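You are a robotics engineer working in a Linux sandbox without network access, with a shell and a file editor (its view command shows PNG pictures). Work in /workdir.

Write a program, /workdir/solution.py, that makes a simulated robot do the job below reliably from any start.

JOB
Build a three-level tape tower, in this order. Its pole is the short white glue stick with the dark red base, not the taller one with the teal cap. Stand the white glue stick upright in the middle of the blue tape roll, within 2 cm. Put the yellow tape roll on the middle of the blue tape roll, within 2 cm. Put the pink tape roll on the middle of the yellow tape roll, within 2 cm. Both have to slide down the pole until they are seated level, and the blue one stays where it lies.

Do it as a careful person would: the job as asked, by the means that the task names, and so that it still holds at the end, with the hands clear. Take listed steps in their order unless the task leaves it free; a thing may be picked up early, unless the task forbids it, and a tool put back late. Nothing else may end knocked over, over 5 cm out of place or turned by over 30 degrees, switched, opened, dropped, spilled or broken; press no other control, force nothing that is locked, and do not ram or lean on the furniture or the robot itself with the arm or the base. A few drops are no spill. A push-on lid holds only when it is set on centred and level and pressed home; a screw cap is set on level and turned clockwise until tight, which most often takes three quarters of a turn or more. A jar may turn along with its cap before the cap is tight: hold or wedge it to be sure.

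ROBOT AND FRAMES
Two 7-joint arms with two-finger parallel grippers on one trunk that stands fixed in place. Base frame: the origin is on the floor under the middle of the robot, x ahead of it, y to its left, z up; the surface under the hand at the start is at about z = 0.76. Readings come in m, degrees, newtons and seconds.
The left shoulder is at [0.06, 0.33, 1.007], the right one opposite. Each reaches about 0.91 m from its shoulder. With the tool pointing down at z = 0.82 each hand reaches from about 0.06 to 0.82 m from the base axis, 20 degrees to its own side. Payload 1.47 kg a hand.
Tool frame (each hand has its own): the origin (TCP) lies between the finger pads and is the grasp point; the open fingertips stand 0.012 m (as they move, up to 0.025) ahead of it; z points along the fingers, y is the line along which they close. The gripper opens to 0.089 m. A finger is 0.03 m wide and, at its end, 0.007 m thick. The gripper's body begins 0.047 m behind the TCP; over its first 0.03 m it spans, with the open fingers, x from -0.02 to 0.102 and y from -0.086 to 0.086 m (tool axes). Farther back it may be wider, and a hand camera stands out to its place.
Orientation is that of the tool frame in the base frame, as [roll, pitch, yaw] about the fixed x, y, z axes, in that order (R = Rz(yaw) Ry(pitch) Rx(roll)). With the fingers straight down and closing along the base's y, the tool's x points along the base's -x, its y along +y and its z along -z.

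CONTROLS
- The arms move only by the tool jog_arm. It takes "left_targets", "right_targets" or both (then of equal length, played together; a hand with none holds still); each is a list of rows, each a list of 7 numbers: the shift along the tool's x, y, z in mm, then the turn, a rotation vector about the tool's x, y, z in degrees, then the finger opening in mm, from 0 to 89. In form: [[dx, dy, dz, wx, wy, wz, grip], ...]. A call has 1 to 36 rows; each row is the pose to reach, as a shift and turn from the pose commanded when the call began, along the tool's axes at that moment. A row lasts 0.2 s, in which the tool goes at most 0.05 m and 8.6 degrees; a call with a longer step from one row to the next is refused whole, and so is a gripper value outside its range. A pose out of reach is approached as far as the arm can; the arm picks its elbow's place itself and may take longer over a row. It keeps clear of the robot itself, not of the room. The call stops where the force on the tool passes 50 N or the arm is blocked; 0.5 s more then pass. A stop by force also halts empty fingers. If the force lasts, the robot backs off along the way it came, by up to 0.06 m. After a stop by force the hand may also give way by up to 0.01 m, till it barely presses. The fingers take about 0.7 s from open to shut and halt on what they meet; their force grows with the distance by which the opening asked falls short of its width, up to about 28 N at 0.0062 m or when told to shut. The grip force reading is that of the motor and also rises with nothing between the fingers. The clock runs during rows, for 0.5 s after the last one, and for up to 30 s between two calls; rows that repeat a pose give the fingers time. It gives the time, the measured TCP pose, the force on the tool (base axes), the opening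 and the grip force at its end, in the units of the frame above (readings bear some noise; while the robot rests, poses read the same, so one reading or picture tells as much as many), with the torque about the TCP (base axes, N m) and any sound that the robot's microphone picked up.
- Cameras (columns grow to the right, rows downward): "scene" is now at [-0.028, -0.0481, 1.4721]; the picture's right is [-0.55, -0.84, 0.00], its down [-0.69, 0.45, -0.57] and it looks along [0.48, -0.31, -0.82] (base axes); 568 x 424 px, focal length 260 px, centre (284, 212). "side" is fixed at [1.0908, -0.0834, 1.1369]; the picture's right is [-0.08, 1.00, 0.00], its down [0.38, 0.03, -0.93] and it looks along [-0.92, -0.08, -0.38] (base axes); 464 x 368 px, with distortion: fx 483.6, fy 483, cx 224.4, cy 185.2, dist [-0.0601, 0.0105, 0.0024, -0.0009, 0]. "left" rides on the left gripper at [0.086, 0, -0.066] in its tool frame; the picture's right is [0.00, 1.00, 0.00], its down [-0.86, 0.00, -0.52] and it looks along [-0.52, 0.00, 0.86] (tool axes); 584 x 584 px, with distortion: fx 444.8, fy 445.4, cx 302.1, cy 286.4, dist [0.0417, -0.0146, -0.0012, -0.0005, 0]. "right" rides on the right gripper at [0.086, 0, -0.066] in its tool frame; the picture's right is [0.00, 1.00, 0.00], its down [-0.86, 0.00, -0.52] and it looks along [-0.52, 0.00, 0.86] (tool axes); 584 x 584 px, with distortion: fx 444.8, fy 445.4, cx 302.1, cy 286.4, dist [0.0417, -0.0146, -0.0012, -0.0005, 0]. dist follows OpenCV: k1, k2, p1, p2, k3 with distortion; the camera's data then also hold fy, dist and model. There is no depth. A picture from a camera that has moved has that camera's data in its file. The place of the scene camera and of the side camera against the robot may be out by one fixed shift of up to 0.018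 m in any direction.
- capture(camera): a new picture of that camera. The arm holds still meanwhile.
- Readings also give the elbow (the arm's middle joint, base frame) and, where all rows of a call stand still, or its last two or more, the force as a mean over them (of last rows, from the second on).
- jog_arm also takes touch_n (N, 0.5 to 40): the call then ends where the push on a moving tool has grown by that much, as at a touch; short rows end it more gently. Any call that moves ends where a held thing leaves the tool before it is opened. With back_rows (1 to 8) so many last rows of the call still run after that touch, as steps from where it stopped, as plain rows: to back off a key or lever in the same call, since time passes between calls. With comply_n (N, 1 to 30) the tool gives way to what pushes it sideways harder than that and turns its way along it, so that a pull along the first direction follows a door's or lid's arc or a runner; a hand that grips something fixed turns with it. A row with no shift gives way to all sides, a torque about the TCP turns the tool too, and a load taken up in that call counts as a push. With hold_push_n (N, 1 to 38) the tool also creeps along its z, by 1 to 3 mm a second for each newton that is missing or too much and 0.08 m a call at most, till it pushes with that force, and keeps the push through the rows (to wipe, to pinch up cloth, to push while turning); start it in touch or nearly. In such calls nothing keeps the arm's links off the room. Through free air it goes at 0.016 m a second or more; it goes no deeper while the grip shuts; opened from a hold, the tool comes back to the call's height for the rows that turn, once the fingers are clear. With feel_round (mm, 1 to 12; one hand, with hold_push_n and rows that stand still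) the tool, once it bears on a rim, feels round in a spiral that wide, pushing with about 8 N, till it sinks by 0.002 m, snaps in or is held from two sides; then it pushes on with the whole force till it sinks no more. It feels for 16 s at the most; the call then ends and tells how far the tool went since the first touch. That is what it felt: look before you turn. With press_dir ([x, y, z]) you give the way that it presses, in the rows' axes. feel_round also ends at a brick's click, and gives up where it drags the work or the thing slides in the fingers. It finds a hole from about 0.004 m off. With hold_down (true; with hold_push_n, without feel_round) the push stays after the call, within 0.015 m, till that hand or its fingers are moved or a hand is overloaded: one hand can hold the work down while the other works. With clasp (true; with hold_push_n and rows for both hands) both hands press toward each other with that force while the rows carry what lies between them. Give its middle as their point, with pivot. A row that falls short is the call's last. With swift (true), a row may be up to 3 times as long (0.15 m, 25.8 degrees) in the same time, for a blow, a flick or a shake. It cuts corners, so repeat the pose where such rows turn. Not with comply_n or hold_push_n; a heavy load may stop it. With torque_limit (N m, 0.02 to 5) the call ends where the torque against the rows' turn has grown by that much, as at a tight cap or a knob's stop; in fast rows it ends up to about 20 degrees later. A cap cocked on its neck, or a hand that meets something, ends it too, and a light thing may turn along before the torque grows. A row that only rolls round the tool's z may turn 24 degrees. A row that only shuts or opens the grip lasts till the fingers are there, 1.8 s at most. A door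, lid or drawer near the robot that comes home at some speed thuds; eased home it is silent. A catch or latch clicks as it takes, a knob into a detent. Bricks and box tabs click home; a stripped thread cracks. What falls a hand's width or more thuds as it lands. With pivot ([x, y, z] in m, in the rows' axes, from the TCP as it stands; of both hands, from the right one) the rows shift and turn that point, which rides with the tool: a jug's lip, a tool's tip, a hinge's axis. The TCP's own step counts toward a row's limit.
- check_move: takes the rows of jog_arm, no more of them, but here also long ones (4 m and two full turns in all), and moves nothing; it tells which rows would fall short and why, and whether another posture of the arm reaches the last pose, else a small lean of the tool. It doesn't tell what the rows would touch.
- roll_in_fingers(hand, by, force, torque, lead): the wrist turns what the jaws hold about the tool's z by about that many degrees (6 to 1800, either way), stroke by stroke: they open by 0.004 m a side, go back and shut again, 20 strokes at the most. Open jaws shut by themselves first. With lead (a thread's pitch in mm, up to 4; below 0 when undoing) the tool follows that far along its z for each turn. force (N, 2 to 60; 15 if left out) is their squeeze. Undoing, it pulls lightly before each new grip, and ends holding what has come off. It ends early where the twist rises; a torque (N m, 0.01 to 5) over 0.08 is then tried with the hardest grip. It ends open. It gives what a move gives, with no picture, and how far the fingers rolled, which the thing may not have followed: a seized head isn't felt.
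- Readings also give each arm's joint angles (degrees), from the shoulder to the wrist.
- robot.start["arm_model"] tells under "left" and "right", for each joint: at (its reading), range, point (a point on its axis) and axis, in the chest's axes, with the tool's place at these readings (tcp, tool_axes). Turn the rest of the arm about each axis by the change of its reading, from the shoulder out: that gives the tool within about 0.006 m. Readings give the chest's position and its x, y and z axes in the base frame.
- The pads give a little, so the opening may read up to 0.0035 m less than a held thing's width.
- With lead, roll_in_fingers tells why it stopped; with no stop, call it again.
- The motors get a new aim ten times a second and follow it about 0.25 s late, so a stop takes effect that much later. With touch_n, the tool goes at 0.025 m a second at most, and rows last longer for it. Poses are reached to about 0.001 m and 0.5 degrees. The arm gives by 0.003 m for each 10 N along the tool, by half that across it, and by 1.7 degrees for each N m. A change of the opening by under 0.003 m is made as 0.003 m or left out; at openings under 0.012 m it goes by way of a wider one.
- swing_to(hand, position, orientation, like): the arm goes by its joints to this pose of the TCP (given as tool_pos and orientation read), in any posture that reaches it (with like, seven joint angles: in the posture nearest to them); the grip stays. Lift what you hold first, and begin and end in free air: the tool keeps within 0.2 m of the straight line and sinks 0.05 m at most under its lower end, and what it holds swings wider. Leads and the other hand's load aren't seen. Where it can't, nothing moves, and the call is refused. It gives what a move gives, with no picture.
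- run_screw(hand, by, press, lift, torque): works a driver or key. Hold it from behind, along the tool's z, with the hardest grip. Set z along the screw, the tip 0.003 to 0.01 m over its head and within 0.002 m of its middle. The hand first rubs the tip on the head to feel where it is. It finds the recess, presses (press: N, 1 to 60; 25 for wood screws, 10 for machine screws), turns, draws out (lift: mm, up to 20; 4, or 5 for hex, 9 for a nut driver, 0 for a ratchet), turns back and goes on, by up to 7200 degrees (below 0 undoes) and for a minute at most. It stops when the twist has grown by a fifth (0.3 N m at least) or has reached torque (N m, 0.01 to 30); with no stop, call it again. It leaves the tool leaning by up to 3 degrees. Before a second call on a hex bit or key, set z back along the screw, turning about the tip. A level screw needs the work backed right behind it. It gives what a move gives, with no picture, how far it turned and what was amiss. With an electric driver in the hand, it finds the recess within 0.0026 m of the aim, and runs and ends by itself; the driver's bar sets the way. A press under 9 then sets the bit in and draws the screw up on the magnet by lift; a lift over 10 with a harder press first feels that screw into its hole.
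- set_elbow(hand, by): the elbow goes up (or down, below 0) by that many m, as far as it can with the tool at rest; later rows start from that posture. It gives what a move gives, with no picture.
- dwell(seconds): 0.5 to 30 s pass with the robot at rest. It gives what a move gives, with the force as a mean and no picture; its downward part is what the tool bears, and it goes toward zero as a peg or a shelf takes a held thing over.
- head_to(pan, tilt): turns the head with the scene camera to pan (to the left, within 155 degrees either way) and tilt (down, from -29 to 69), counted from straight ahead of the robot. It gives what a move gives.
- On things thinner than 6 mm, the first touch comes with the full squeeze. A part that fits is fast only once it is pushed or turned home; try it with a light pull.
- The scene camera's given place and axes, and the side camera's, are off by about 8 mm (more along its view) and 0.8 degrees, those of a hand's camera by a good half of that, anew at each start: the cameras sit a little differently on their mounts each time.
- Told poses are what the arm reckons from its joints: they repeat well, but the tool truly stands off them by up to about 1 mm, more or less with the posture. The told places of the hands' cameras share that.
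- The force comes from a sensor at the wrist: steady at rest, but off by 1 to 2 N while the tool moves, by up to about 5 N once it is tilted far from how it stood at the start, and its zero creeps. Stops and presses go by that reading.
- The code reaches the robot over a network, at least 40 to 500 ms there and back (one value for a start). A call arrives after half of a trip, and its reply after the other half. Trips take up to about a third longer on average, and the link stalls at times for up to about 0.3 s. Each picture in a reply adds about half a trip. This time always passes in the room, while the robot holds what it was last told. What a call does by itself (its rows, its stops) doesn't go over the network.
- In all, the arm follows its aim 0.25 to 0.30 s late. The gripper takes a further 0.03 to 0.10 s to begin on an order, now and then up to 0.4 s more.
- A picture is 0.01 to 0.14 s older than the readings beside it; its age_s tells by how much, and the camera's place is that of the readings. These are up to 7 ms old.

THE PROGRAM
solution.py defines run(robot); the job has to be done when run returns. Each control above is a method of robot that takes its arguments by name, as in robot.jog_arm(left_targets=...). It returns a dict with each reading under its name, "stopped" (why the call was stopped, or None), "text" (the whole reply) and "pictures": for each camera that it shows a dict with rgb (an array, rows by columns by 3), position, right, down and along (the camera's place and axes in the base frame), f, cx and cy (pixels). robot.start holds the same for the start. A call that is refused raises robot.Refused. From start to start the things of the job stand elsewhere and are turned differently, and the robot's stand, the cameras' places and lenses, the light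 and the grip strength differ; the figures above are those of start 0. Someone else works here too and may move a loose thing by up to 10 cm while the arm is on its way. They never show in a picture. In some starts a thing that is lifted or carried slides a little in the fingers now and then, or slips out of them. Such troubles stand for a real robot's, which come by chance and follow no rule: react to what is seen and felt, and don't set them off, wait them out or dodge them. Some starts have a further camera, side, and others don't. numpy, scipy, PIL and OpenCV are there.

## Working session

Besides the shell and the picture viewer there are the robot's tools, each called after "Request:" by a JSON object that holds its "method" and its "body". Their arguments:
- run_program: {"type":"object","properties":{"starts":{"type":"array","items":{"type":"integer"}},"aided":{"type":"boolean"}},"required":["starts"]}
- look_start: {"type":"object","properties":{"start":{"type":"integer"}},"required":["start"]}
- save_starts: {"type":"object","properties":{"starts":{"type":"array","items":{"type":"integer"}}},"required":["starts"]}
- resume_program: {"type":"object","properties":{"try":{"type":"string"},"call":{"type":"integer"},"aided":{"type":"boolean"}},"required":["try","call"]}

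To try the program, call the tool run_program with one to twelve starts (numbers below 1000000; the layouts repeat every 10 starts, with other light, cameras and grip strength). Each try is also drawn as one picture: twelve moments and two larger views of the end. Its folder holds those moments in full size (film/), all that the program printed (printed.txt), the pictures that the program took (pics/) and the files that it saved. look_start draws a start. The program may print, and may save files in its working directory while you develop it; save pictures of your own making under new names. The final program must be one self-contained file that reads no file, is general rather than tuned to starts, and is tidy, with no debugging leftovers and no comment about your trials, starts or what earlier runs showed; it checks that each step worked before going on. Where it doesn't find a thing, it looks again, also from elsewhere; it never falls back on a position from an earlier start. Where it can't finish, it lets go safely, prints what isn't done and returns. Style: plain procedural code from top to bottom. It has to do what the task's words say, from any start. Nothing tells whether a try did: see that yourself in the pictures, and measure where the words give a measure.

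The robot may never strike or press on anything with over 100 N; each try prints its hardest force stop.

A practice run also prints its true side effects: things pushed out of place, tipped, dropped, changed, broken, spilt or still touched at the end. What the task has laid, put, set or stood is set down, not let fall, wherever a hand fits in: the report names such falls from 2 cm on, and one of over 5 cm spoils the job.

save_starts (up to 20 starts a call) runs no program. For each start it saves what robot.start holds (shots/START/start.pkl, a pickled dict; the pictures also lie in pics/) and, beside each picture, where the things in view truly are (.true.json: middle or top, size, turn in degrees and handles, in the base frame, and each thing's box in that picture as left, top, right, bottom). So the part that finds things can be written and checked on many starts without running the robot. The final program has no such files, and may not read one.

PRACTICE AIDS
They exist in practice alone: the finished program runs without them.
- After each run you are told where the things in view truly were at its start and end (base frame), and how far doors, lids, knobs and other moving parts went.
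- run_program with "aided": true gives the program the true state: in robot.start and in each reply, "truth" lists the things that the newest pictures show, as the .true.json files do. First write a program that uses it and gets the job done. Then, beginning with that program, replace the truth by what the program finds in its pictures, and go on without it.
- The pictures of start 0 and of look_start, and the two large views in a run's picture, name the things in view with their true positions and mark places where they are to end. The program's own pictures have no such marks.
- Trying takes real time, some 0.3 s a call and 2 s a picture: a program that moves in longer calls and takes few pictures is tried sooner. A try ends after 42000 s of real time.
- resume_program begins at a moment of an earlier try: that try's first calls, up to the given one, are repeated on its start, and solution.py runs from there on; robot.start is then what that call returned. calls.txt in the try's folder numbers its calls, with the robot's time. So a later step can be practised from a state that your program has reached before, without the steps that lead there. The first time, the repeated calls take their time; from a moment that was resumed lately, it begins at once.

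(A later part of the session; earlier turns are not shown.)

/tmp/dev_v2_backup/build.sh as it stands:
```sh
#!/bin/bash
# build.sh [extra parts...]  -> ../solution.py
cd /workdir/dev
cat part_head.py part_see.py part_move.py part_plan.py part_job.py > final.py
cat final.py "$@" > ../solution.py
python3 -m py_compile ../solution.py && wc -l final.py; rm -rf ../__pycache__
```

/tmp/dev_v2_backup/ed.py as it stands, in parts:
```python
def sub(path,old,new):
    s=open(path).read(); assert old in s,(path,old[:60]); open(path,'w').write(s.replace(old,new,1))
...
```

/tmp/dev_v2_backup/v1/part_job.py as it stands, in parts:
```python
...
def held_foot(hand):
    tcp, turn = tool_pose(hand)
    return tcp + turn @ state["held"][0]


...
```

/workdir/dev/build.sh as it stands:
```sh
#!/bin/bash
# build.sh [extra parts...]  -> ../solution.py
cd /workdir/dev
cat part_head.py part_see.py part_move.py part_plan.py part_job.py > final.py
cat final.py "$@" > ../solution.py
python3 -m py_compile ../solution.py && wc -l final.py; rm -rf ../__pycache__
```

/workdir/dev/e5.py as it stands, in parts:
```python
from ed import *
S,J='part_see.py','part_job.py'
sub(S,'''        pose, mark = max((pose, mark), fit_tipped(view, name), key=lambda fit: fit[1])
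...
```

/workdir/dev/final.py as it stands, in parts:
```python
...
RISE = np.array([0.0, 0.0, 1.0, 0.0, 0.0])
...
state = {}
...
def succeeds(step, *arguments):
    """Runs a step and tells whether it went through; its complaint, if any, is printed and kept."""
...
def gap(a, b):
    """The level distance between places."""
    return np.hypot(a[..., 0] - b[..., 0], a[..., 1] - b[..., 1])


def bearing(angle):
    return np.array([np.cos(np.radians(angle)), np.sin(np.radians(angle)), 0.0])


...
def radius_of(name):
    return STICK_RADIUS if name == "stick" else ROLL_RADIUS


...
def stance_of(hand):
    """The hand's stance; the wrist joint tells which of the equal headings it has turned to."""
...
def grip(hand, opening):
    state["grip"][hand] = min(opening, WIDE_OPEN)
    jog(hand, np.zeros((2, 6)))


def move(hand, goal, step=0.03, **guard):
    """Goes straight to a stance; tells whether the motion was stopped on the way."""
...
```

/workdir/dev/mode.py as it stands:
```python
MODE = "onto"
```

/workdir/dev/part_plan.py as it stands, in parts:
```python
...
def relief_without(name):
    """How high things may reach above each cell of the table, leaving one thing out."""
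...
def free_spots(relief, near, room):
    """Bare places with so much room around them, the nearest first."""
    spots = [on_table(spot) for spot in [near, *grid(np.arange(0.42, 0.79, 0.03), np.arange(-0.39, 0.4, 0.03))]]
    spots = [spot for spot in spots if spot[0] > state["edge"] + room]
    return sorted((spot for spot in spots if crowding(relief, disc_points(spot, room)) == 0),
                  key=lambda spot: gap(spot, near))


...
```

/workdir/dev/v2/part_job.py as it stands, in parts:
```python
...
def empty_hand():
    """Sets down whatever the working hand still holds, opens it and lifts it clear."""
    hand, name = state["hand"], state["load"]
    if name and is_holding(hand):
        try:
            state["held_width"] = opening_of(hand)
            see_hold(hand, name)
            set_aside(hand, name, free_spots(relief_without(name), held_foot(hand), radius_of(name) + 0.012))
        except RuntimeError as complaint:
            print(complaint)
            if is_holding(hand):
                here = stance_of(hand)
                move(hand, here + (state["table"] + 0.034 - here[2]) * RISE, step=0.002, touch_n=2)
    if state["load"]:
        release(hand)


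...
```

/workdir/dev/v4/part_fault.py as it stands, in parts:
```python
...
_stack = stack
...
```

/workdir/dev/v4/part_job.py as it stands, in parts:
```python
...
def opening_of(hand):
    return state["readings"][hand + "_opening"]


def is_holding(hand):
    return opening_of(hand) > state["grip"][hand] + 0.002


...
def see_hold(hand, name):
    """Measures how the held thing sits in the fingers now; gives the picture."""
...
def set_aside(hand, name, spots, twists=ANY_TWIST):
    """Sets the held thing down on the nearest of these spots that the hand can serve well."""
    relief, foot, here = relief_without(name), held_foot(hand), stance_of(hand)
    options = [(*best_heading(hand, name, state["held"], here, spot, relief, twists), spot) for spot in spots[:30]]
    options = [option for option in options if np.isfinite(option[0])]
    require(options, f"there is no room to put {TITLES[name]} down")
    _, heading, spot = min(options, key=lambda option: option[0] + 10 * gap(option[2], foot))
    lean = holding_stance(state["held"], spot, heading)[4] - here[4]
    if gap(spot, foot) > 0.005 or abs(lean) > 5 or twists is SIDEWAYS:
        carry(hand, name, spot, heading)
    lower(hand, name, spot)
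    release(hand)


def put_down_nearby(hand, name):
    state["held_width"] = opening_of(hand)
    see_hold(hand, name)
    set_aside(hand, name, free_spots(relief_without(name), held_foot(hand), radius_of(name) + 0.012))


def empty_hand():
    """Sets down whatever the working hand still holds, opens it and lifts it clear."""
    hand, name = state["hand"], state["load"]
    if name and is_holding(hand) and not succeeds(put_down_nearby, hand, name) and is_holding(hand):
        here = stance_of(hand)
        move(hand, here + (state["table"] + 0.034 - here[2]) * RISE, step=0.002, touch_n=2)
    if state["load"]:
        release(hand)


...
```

```bash
cd /workdir/dev && python3 - <<'E'
from ed import sub
sub('part_job.py','''def put_down_nearby(hand, name):
    state["held_width"] = opening_of(hand)
    see_hold(hand, name)
    set_aside(hand, name, free_spots(relief_without(name), held_foot(hand), radius_of(name) + 0.012))
''','''def put_down_nearby(hand, name):
    """Sets the held thing down on bare table, unless it is as good as down already."""
    state["held_width"] = opening_of(hand)
    see_hold(hand, name)
    if held_foot(hand)[2] > state["table"] + 0.008:
        set_aside(hand, name, free_spots(relief_without(name), held_foot(hand), radius_of(name) + 0.012))
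''')
sub('part_job.py','''    if name and is_holding(hand) and not succeeds(put_down_nearby, hand, name) and is_holding(hand):
        here = stance_of(hand)
        move(hand, here + (state["table"] + 0.034 - here[2]) * RISE, step=0.002, touch_n=2)
''','''    if name and is_holding(hand):
        succeeds(put_down_nearby, hand, name)
    if state["load"] and is_holding(hand):
        here = stance_of(hand)
        move(hand, here - max(0.0, here[2] - state["table"] - 0.034) * RISE, step=0.002, touch_n=2)
''')
sub('part_job.py','option[0] + 10 * gap(option[2], foot)','option[0] + 30 * gap(option[2], foot)')
E
cat part_fault.py; cat mode.py
```

```text
# ================= development: made-up mishaps to practise the recovery on
FAULT = dict(done=False)
def _rng():
    return np.random.default_rng(int(state["robot"].start["pictures"]["scene"]["rgb"].sum()))
_stack = stack
def stack(hand, name):
    if FAULT["done"] or name != ("stick" if MODE in ("lay", "lean") else PIECES[_rng().integers(3)] if MODE == "onto" else "yellow"):
        return _stack(hand, name)
    FAULT["done"] = True
    r = _rng(); here = stance_of(hand)
    if MODE == "lay":
        move(hand, here + [-0.03, 0, 0.0, r.uniform(-90, 90), 0])
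        here = stance_of(hand); move(hand, here + [0, 0, -0.012, 0, 38 if here[4] < 15 else -38])
        grip(hand, 0.07); state["robot"].dwell(seconds=2)
        raise RuntimeError("made-up drop")
    global lower
    real = lower
    def fake(hand, name, foot):
        if MODE == "lean":
            h = stance_of(hand); s = holding_stance(state["held"], foot + 0.006 * UP, h[3]); move(hand, s, step=0.005)
            t = h[4] + (24 if h[4] < 15 else -24)
            move(hand, np.array([*(foot + 0.006 * UP - frame(h[3], t) @ state["held"][0]), h[3], t]), step=0.005)
        elif MODE == "onto":
            pass
        else:
            h = stance_of(hand); move(hand, h + [*(r.uniform(0.008, 0.035) * bearing(r.uniform(0, 360))), 0, 0])
        grip(hand, 0.07); state["robot"].dwell(seconds=2)
        raise RuntimeError("made-up drop")
    lower = fake
    try:
        _stack(hand, name)
    finally:
        lower = real
MODE = "onto"
```

```bash
cd /workdir/dev && python3 - <<'E'
from ed import sub
sub('part_fault.py','if MODE in ("lay", "lean")','if MODE in ("lay", "lean", "slide")')
sub('part_fault.py','''    if MODE == "lay":
''','''    if MODE == "slide":
        see_hold(hand, name)
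        move(hand, here + [0, 0, r.uniform(-0.004, 0.003), 0, 0])
        grip(hand, 0.0225); grip(hand, 0.010)
        move(hand, stance_of(hand) + [*(r.uniform(0, 0.02) * bearing(r.uniform(0, 360))[:2]), 0, 0, 0])
        return _stack(hand, name)
    if MODE == "lay":
''')
E
echo 'MODE = "slide"' > mode.py && ./build.sh part_dev.py part_fault.py mode.py
```

```text
1110 final.py
```

Request:
{"method": "run_program", "body": {"starts": [141,142,144,147], "aided": true}}

```text
start 141: the program ran to its end; ended at 359 s after 205 calls; force stops 0; side effects: none; picture: runs/023_start141/film.png
truly, at the start (base frame, m): empty glue stick middle [0.756, -0.033, 0.797], turned -68.0 degrees; white craft table top [0.95, 0.3, 0.76], turned -90.0 degrees; yellow washi tape middle [0.559, 0.258, 0.767], turned -112.0 degrees; blue washi tape middle [0.617, -0.078, 0.767], turned -90.0 degrees; pink washi tape middle [0.518, -0.038, 0.767], turned 125.0 degrees; green washi tape middle [0.67, 0.34, 0.767], turned -90.0 degrees
truly, at the end (base frame, m): empty glue stick middle [0.617, -0.079, 0.797], turned -25.0 degrees; white craft table top [0.95, 0.3, 0.76], turned -90.0 degrees; yellow washi tape middle [0.618, -0.079, 0.782], turned -140.0 degrees; blue washi tape middle [0.617, -0.078, 0.767], turned -90.0 degrees; pink washi tape middle [0.617, -0.079, 0.797], turned 118.0 degrees; green washi tape middle [0.67, 0.34, 0.767], turned -90.0 degrees
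76.1 Setback: the glue stick has slipped in the fingers
147.6 Setback: the glue stick has slipped in the fingers
358.7 The tower stands.

start 142: the program ran to its end; ended at 277 s after 129 calls; force stops 0; side effects: none; picture: runs/023_start142/film.png
truly, at the start (base frame, m): empty glue stick middle [0.575, 0.0, 0.797], turned 17.0 degrees; white craft table top [0.9, 0.25, 0.76], turned -90.0 degrees; yellow washi tape middle [0.68, 0.194, 0.767], turned 91.0 degrees; blue washi tape middle [0.491, 0.173, 0.767], turned -90.0 degrees; pink washi tape middle [0.496, -0.029, 0.767], turned -177.0 degrees; green washi tape middle [0.62, 0.335, 0.767], turned -90.0 degrees; jar lid middle [0.835, 0.373, 0.809], turned -78.0 degrees; heart print wing cutout middle [0.75, 0.481, 0.761], its own corners [[0.735, 0.502, 0.76], [0.726, 0.47, 0.761], [0.763, 0.447, 0.765], [0.777, 0.507, 0.76]], 100% lying open; texture paste jar middle [0.835, 0.373, 0.786], turned -78.0 degrees; small lace butterfly middle [0.765, 0.49, 0.762], its own corners [[0.741, 0.51, 0.761], [0.741, 0.47, 0.762], [0.786, 0.461, 0.763], [0.791, 0.515, 0.761]], 100% lying open; seven-leaf sprig cutout middle [0.759, 0.508, 0.762], its own corners [[0.732, 0.526, 0.763], [0.741, 0.5, 0.762], [0.777, 0.491, 0.762], [0.786, 0.513, 0.762]], 100% lying open; long rose cutout middle [0.784, 0.498, 0.761], its own corners [[0.743, 0.526, 0.761], [0.771, 0.481, 0.761], [0.83, 0.476, 0.761], [0.766, 0.531, 0.761]], 100% lying open; thin-veined lace butterfly middle [0.793, 0.502, 0.762], its own corners [[0.772, 0.522, 0.763], [0.772, 0.487, 0.763], [0.813, 0.473, 0.762], [0.804, 0.535, 0.762]], 100% lying open; spotted lace butterfly middle [0.796, 0.502, 0.763], its own corners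 [[0.774, 0.522, 0.763], [0.774, 0.482, 0.763], [0.815, 0.464, 0.763], [0.815, 0.54, 0.763]], 100% lying open; narrow heart print cutout middle [0.802, 0.501, 0.76], its own corners [[0.777, 0.521, 0.76], [0.791, 0.473, 0.76], [0.804, 0.473, 0.76], [0.84, 0.512, 0.76]], 100% lying open; long-winged lace butterfly middle [0.814, 0.513, 0.761], its own corners [[0.791, 0.53, 0.761], [0.796, 0.49, 0.762], [0.838, 0.49, 0.761], [0.829, 0.544, 0.762]], 100% lying open
truly, at the end (base frame, m): empty glue stick middle [0.491, 0.173, 0.797], turned 163.0 degrees; white craft table top [0.9, 0.25, 0.76], turned -90.0 degrees; yellow washi tape middle [0.491, 0.172, 0.782], turned -36.0 degrees; blue washi tape middle [0.491, 0.173, 0.767], turned -90.0 degrees; pink washi tape middle [0.491, 0.174, 0.797], turned -37.0 degrees; green washi tape middle [0.62, 0.335, 0.767], turned -90.0 degrees; heart print wing cutout middle [0.75, 0.481, 0.761], its own corners [[0.735, 0.502, 0.76], [0.726, 0.47, 0.761], [0.763, 0.447, 0.765], [0.777, 0.507, 0.76]], 100% lying open; teal ink pad lid middle [0.757, -0.381, 0.773], turned -85.0 degrees; black ink pad lid middle [0.766, -0.485, 0.773], turned -74.0 degrees; seven-leaf sprig cutout middle [0.759, 0.508, 0.762], its own corners [[0.732, 0.526, 0.763], [0.741, 0.5, 0.762], [0.777, 0.491, 0.762], [0.786, 0.513, 0.762]], 100% lying open; teal ink pad middle [0.757, -0.381, 0.767], turned -85.0 degrees; black ink pad middle [0.766, -0.485, 0.767], turned -74.0 degrees; small lace butterfly middle [0.765, 0.49, 0.762], its own corners [[0.741, 0.51, 0.761], [0.741, 0.47, 0.762], [0.786, 0.461, 0.763], [0.791, 0.515, 0.761]], 100% lying open
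102.3 Setback: the glue stick has slipped in the fingers
276.3 The tower stands.

start 144: the program ran to its end; ended at 299 s after 157 calls; force stops 0; side effects: none; picture: runs/023_start144/film.png
truly, at the start (base frame, m): empty glue stick middle [0.67, -0.096, 0.797], turned -57.0 degrees; white craft table top [0.9, 0.3, 0.76], turned -90.0 degrees; yellow washi tape middle [0.536, -0.009, 0.767], turned -45.0 degrees; blue washi tape middle [0.504, -0.127, 0.767], turned -90.0 degrees; pink washi tape middle [0.462, 0.04, 0.767], turned 12.0 degrees; green washi tape middle [0.62, 0.174, 0.767], turned -90.0 degrees; coral ink pad lid middle [0.762, -0.232, 0.773], turned -97.0 degrees; coral ink pad middle [0.762, -0.232, 0.767], turned -97.0 degrees; ink blending tool middle [0.77, -0.15, 0.797], turned -90.0 degrees; teal ink pad lid middle [0.757, -0.331, 0.773], turned -85.0 degrees; teal ink pad middle [0.757, -0.331, 0.767], turned -85.0 degrees; leaf stencil middle [0.89, 0.271, 0.761], its own corners [[0.81, 0.344, 0.761], [0.817, 0.191, 0.762], [0.969, 0.198, 0.762], [0.962, 0.351, 0.762]], 100% lying open; tall verse card middle [0.898, 0.267, 0.761], its own corners [[0.851, 0.303, 0.761], [0.851, 0.23, 0.761], [0.945, 0.23, 0.761], [0.945, 0.303, 0.761]], 100% lying open; rainbow binder page middle [0.905, 0.121, 0.761], its own corners [[0.8, 0.194, 0.761], [0.8, 0.048, 0.761], [1.01, 0.048, 0.761], [1.01, 0.193, 0.761]], 100% lying open; striped binder page middle [0.902, 0.266, 0.761], its own corners [[0.795, 0.336, 0.761], [0.8, 0.189, 0.762], [1.009, 0.196, 0.761], [1.004, 0.344, 0.761]], 100% lying open; jar lid middle [0.835, 0.423, 0.809], turned -78.0 degrees
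truly, at the end (base frame, m): empty glue stick middle [0.505, -0.128, 0.797], turned -179.0 degrees; white craft table top [0.9, 0.3, 0.76], turned -90.0 degrees; yellow washi tape middle [0.505, -0.129, 0.782], turned -171.0 degrees; blue washi tape middle [0.504, -0.127, 0.767], turned -90.0 degrees; pink washi tape middle [0.505, -0.127, 0.797], turned -126.0 degrees; heart print wing cutout middle [0.75, 0.531, 0.761], its own corners [[0.735, 0.552, 0.76], [0.726, 0.52, 0.761], [0.763, 0.497, 0.765], [0.777, 0.557, 0.76]], 100% lying open; green washi tape middle [0.62, 0.174, 0.767], turned -90.0 degrees; black ink pad lid middle [0.766, -0.435, 0.773], turned -74.0 degrees; black ink pad middle [0.766, -0.435, 0.767], turned -74.0 degrees; seven-leaf sprig cutout middle [0.759, 0.558, 0.762], its own corners [[0.732, 0.576, 0.763], [0.741, 0.549, 0.762], [0.777, 0.541, 0.762], [0.786, 0.563, 0.762]], 100% lying open; small lace butterfly middle [0.765, 0.54, 0.762], its own corners [[0.741, 0.56, 0.761], [0.741, 0.519, 0.762], [0.786, 0.511, 0.763], [0.791, 0.564, 0.761]], 100% lying open; teal ink pad lid middle [0.757, -0.331, 0.773], turned -85.0 degrees; teal ink pad middle [0.757, -0.331, 0.767], turned -85.0 degrees
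83.0 Setback: the glue stick has slipped in the fingers
113.7 Setback: the glue stick has slipped in the fingers
145.1 Setback: the glue stick has slipped in the fingers
299.3 The tower stands.

start 147: the program ran to its end; ended at 290 s after 164 calls; force stops 0; side effects: none; picture: runs/023_start147/film.png
truly, at the start (base frame, m): empty glue stick middle [0.615, 0.185, 0.797], turned 132.0 degrees; white craft table top [0.85, 0.35, 0.76], turned -90.0 degrees; yellow washi tape middle [0.459, 0.317, 0.767], turned 169.0 degrees; blue washi tape middle [0.502, 0.169, 0.767], turned -90.0 degrees; pink washi tape middle [0.432, -0.014, 0.767], turned -131.0 degrees; green washi tape middle [0.538, 0.27, 0.767], turned -90.0 degrees; ink blending tool middle [0.72, -0.1, 0.797], turned -90.0 degrees; coral ink pad lid middle [0.712, -0.182, 0.773], turned -97.0 degrees; coral ink pad middle [0.712, -0.182, 0.767], turned -97.0 degrees; heart print wing cutout middle [0.7, 0.581, 0.761], its own corners [[0.685, 0.602, 0.76], [0.676, 0.57, 0.761], [0.713, 0.547, 0.765], [0.727, 0.607, 0.76]], 100% lying open; jar lid middle [0.785, 0.473, 0.809], turned -78.0 degrees; small lace butterfly middle [0.715, 0.59, 0.762], its own corners [[0.691, 0.61, 0.761], [0.691, 0.569, 0.762], [0.736, 0.561, 0.763], [0.741, 0.614, 0.761]], 100% lying open; seven-leaf sprig cutout middle [0.709, 0.608, 0.762], its own corners [[0.682, 0.626, 0.763], [0.691, 0.599, 0.762], [0.727, 0.591, 0.762], [0.736, 0.613, 0.762]], 100% lying open; teal ink pad lid middle [0.707, -0.281, 0.773], turned -85.0 degrees; texture paste jar middle [0.785, 0.473, 0.786], turned -78.0 degrees; teal ink pad middle [0.707, -0.281, 0.767], turned -85.0 degrees
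truly, at the end (base frame, m): empty glue stick middle [0.502, 0.169, 0.797], turned -78.0 degrees; white craft table top [0.85, 0.35, 0.76], turned -90.0 degrees; yellow washi tape middle [0.503, 0.169, 0.782], turned 131.0 degrees; blue washi tape middle [0.502, 0.169, 0.767], turned -90.0 degrees; pink washi tape middle [0.503, 0.169, 0.797], turned -68.0 degrees; green washi tape middle [0.538, 0.27, 0.767], turned -90.0 degrees; black ink pad lid middle [0.716, -0.385, 0.773], turned -74.0 degrees; heart print wing cutout middle [0.7, 0.581, 0.761], its own corners [[0.685, 0.602, 0.76], [0.676, 0.57, 0.761], [0.713, 0.547, 0.765], [0.727, 0.607, 0.76]], 100% lying open; small lace butterfly middle [0.715, 0.59, 0.762], its own corners [[0.691, 0.61, 0.761], [0.691, 0.569, 0.762], [0.736, 0.561, 0.763], [0.741, 0.614, 0.761]], 100% lying open; teal ink pad lid middle [0.707, -0.281, 0.773], turned -85.0 degrees; jar lid middle [0.785, 0.473, 0.809], turned -78.0 degrees; spotted lace butterfly middle [0.746, 0.602, 0.763], its own corners [[0.724, 0.622, 0.763], [0.724, 0.582, 0.763], [0.765, 0.564, 0.763], [0.765, 0.64, 0.763]], 100% lying open; texture paste jar middle [0.785, 0.473, 0.786], turned -78.0 degrees
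82.9 Setback: the glue stick has slipped in the fingers
289.6 The tower stands.
```

```bash
cd /workdir && for s in 141 142 144 147; do echo == $s; grep -B3 -A9 "PRINT Setback" runs/023_start$s/detail.txt | grep -E "^  #| pic |find_held|PRINT|lower" | sed -E "s/ j \[[^]]*\]//; s/\), \('(yellow|blue|pink|green).*//; s/ F \[[^]]*\]//" | cut -c1-150; done
```

```text
== 141
  #41 73.8 r n2 [ 0.749  -0.0359  0.8478] [180 -30  23] o 0.0227 g 0.0  
  #42 75.0 r n2 [ 0.749  -0.0359  0.8478] [180 -30  23] o 0.0095 g 0.1  
  #43 76.1 r n2 [ 0.746  -0.0422  0.8477] [180 -30  23] o 0.0095 g 0.0  
PRINT Setback: the glue stick has slipped in the fingers
  #44 77.4 r n2 [ 0.7461 -0.0422  0.8476] [180 -30  23] o 0.0295 g 0.1  
  #45 79.1 r n5 [ 0.7464 -0.0422  0.9002] [180 -30  23] o 0.0295 g 0.0  
  #46 81.0 r n6 [ 0.6026 -0.0841  0.9   ] [-180  -25   24] o 0.0887 g 0.1  
 #47 pic 14 succeeds>next_step>inspect_tower>look_at [('stick', [0.721, -0.048, 0.77], 90
  #48 83.3 r n6 [ 0.7228 -0.0483  0.9   ] [-180  -25   23] o 0.0887 g 0.1  
 #49 pic 15 next_step>transfer>locate>look_at [('stick', [0.721, -0.048, 0.77], 90
  #78 144.0 l n7 [0.6378 0.11   0.8434] [-180   12  -82] o 0.0187 g 22.3  
  #79 146.1 l n7 [0.6226 0.0981 0.843 ] [-180   -6  -47] o 0.0187 g 22.5  
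  #80 147.6 l n7 [0.6179 0.0871 0.8429] [-180  -16  -29] o 0.01 g 0.1 stopped in row 4 (left hand): the held thing left the tool; the commanded pose i
PRINT Setback: the glue stick has slipped in the fingers
  #81 148.9 l n2 [0.618  0.0874 0.8427] [-180  -16  -29] o 0.03 g 0.0  
  #82 150.6 l n5 [0.6178 0.0874 0.9008] [-180  -16  -29] o 0.03 g 0.0  
  #83 152.8 l n7 [ 0.6057 -0.0698  0.9001] [180 -25 -36] o 0.0885 g 0.0  
 #84 pic 20 succeeds>next_step>inspect_tower>look_at [('stick', [0.652, 0.068, 0.77], 90
  #85 155.3 l n7 [0.5858 0.1042 0.8999] [180 -25 -24] o 0.0885 g 0.1  
 #86 pic 21 next_step>transfer>locate>look_at [('stick', [0.652, 0.068, 0.77], 90
== 142
  #42 99.5 l n2 [ 5.753e-01 -3.000e-04  8.524e-01] [-180    0  -33] o 0.0229 g 0.0  
  #43 101.0 l n2 [ 5.752e-01 -3.000e-04  8.523e-01] [-180    0  -33] o 0.0164 g 22.7  
  #44 102.3 l n2 [ 0.5834 -0.0116  0.8523] [-180    0  -33] o 0.0164 g 22.1  
PRINT Setback: the glue stick has slipped in the fingers
 #45 pic 14 empty_hand>succeeds>put_down_nearby>see_hold [('stick', [0.582, -0.011, 0.797], 0
* find_held ['stick'] -> [[-0.0006, -0.0003, 0.0904], [0.0236, 0.0108, -0.9997]] 0.4s
  #46 104.9 l n30 [ 0.5831 -0.0116  0.8523] [-180    0  -33] o 0.0164 g 22.5 stopped in row 3 (left hand): the force on the tool changed by as much as
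  #47 106.4 l n2 [ 0.5831 -0.0116  0.8523] [-180    0  -33] o 0.0363 g 0.1  
  #48 108.4 l n5 [ 0.5831 -0.0121  0.9012] [-180    0  -33] o 0.0363 g 0.0  
  #49 111.1 l n9 [0.4776 0.1786 0.9007] [180 -16 -20] o 0.0887 g 0.1  
 #50 pic 15 succeeds>next_step>inspect_tower>look_at [('stick', [0.582, -0.011, 0.797], 0
== 144
  #38 80.4 r n2 [ 0.668  -0.0977  0.8503] [-180  -10   21] o 0.0229 g 0.1  
  #39 81.8 r n2 [ 0.668  -0.0978  0.8503] [-180  -10   21] o 0.0168 g 17.8  
  #40 83.0 r n2 [ 0.685  -0.0969  0.8506] [180 -10  21] o 0.0168 g 17.6  
PRINT Setback: the glue stick has slipped in the fingers
 #41 pic 14 empty_hand>succeeds>put_down_nearby>see_hold [('stick', [0.69, -0.094, 0.797], 2
* find_held ['stick'] -> [[-0.0109, -0.0017, 0.0933], [0.164, 0.0327, -0.9859]] 0.7s
  #42 85.4 r n30 [ 0.6852 -0.0968  0.8505] [180 -10  21] o 0.0168 g 17.2 stopped in row 3 (right hand): the force on the tool changed by as much as wa
  #43 87.1 r n2 [ 0.6852 -0.0968  0.8506] [180 -10  21] o 0.0363 g 0.0  
  #44 89.1 r n5 [ 0.6849 -0.0971  0.899 ] [180 -10  21] o 0.0363 g 0.2  
  #45 91.5 r n8 [ 0.4894 -0.1328  0.8982] [-180  -19   24] o 0.0888 g 0.1  
 #46 pic 15 succeeds>next_step>inspect_tower>look_at [('stick', [0.69, -0.092, 0.797], 0
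* find_held ['stick'] -> [[-0.0089, -0.0001, 0.0593], [0.1681, 0.0031, -0.9858]] 0.4s
  #57 111.9 r n5 [ 0.6568 -0.105   0.8485] [-180  -10   45] o 0.0189 g 22.7  
  #58 113.7 r n5 [ 0.6283 -0.1179  0.8492] [180 -10  70] o 0.0164 g 17.2  
PRINT Setback: the glue stick has slipped in the fingers
 #59 pic 19 empty_hand>succeeds>put_down_nearby>see_hold [('stick', [0.629, -0.117, 0.797], 0
* find_held ['stick'] -> [[-0.0136, 0.0004, 0.087], [0.1815, 0.0079, -0.9834]] 0.5s
  #60 116.1 r n30 [ 0.6285 -0.1178  0.8492] [180 -10  70] o 0.0164 g 17.3 stopped in row 2 (right hand): the force on the tool changed by as much as w
  #61 117.7 r n2 [ 0.6285 -0.1178  0.8492] [-180  -10   70] o 0.0363 g 0.0  
  #62 119.6 r n5 [ 0.6278 -0.118   0.8988] [180 -10  70] o 0.0363 g 0.0  
  #63 122.1 r n8 [ 0.4905 -0.1333  0.9   ] [180 -19  25] o 0.0888 g 0.2  
 #64 pic 20 succeeds>next_step>inspect_tower>look_at [('stick', [0.629, -0.117, 0.797], 0
* find_held ['stick'] -> [[0.0002, 0.0003, 0.0608], [-0.0155, 0.0024, -0.9999]] 0.6s
  #75 142.8 r n7 [ 0.5982 -0.1281  0.8494] [180   0  62] o 0.0189 g 24.6  
  #76 145.1 r n7 [ 0.5669 -0.1386  0.8499] [180   1 103] o 0.0164 g 18.9  
PRINT Setback: the glue stick has slipped in the fingers
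 #77 pic 24 empty_hand>succeeds>put_down_nearby>see_hold [('stick', [0.566, -0.135, 0.798], 1
* find_held ['stick'] -> [[0.0046, -0.0006, 0.0914], [-0.0493, 0.0101, -0.9987]] 0.5s
  #78 147.4 r n30 [ 0.567  -0.1385  0.8486] [180   1 103] o 0.0164 g 17.7 stopped in row 3 (right hand): the force on the tool changed by as much as w
  #79 148.9 r n2 [ 0.567  -0.1385  0.8486] [180   1 103] o 0.0363 g 0.0  
  #80 150.8 r n5 [ 0.5663 -0.1386  0.8994] [180   1 103] o 0.0363 g 0.1  
  #81 154.1 r n12 [ 0.4907 -0.1335  0.8993] [-180  -18   24] o 0.0888 g 0.1  
 #82 pic 25 succeeds>next_step>inspect_tower>look_at [('stick', [0.566, -0.134, 0.797], 0
== 147
  #41 80.5 l n2 [0.6125 0.1848 0.8513] [-180  -10  -15] o 0.0229 g 0.1  
  #42 81.8 l n2 [0.6125 0.1848 0.8513] [-180  -10  -15] o 0.0099 g 0.0  
  #43 82.9 l n2 [0.6106 0.1743 0.8514] [-180  -10  -15] o 0.0099 g 0.1  
PRINT Setback: the glue stick has slipped in the fingers
  #44 84.4 l n2 [0.6106 0.1743 0.8515] [-180  -10  -15] o 0.0299 g 0.0  
  #45 86.1 l n5 [0.6104 0.1743 0.9008] [-180  -10  -15] o 0.0299 g 0.1  
  #46 88.0 l n6 [0.4891 0.1735 0.9009] [180 -17 -20] o 0.0887 g 0.1  
 #47 pic 15 succeeds>next_step>inspect_tower>look_at [('stick', [0.655, 0.176, 0.77], 90
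  #48 90.1 l n5 [0.6008 0.1887 0.8996] [180 -25 -15] o 0.0887 g 0.1  
 #49 pic 16 next_step>transfer>locate>look_at [('stick', [0.655, 0.176, 0.77], 90
```

```bash
cd /workdir/dev && ./build.sh && mkdir -p v5 && cp part_*.py final.py v5/ && cd /workdir && md5sum solution.py && awk 'length>120' solution.py | wc -l && grep -n -i -E "open\(|pickle|truth|imwrite|debug|DEV|FAULT|made-up" solution.py; python3 -m pyflakes solution.py 2>&1 | head; diff dev/v4/solution_final.py solution.py
```

```text
1110 final.py
267f82e897e46668323079e1a1831912  solution.py
0
272:    random = np.random.default_rng(0)
316:    radius, random = radius_of(name), np.random.default_rng(0)
391:    random = np.random.default_rng(0)
844:    bearable = min([option[0] for option in grasps], default=0.0) + 0.25 * (1 + state["stops"])
python3.13: No module named pyflakes
29c29
< MOST_STEPS, MOST_REPEATS = 25, 6
---
> MOST_STEPS, MOST_REPEATS = 40, 10
33c33
< STANDOFF = 0.04
---
> STANDOFF, EDGE_MARGIN = 0.04, 0.06
685c685,688
<     """Lowers the relief wherever the camera sees bare table through the air above it."""
---
>     """Lowers the relief wherever the camera sees bare table through the air above it.
> 
>     The table's front edge is where the share of long, unbroken rows of bare cells leaps up.
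>     """
688a692,693
>     bare = cv2.erode((state["relief"] == 0).astype(np.uint8), np.ones((1, 21))).mean(axis=1)
>     state["edge"] = CELLS[2 + np.argmax(bare[2:] - bare[:-2]), 0, 0]
693c698
<     seen, known = state["relief"].copy(), np.zeros(CELLS.shape[:2])
---
>     seen, known = state["relief"] * (CELLS[..., 0] > state["edge"] + CELL), np.zeros(CELLS.shape[:2])
709a715,719
> def exposure(places):
>     """How near to the table's front edge these places are: 0 at a safe distance, 1 at the edge."""
>     return np.mean(np.maximum(0.0, 1 - (np.array(places)[:, 0] - state["edge"]) / EDGE_MARGIN) ** 2)
> 
> 
731a742
>     spots = [spot for spot in spots if spot[0] > state["edge"] + room]
803c814
<             cost += crowding(relief, disc_points(before, 0.02)) + 6 * (detour + STANDOFF)
---
>             cost += crowding(relief, disc_points(before, 0.02)) + 2 * exposure([before]) + 6 * (detour + STANDOFF)
866c877
<     """Stances at table level along which to carry a thing, bowed so as to pass beside others."""
---
>     """Stances at table level along which to carry a thing, bowed away from other things and from the edge."""
879c890,891
<         trouble = crowding(relief, np.vstack(beneath)) + (not all(suits_arm(hand, stance) for stance in stances))
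---
>         trouble = crowding(relief, np.vstack(beneath)) + exposure(feet) / 2 + bow ** 2 / 50
>         trouble += not all(suits_arm(hand, stance) for stance in stances)
1012c1024
<     _, heading, spot = min(options, key=lambda option: option[0] + 10 * gap(option[2], foot))
---
>     _, heading, spot = min(options, key=lambda option: option[0] + 30 * gap(option[2], foot))
1020a1033
>     """Sets the held thing down on bare table, unless it is as good as down already."""
1023c1036,1037
<     set_aside(hand, name, free_spots(relief_without(name), held_foot(hand), radius_of(name) + 0.012))
---
>     if held_foot(hand)[2] > state["table"] + 0.008:
>         set_aside(hand, name, free_spots(relief_without(name), held_foot(hand), radius_of(name) + 0.012))
1029c1043,1045
<     if name and is_holding(hand) and not succeeds(put_down_nearby, hand, name) and is_holding(hand):
---
>     if name and is_holding(hand):
>         succeeds(put_down_nearby, hand, name)
>     if state["load"] and is_holding(hand):
1031c1047
<         move(hand, here + (state["table"] + 0.034 - here[2]) * RISE, step=0.002, touch_n=2)
---
>         move(hand, here - max(0.0, here[2] - state["table"] - 0.034) * RISE, step=0.002, touch_n=2)
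```

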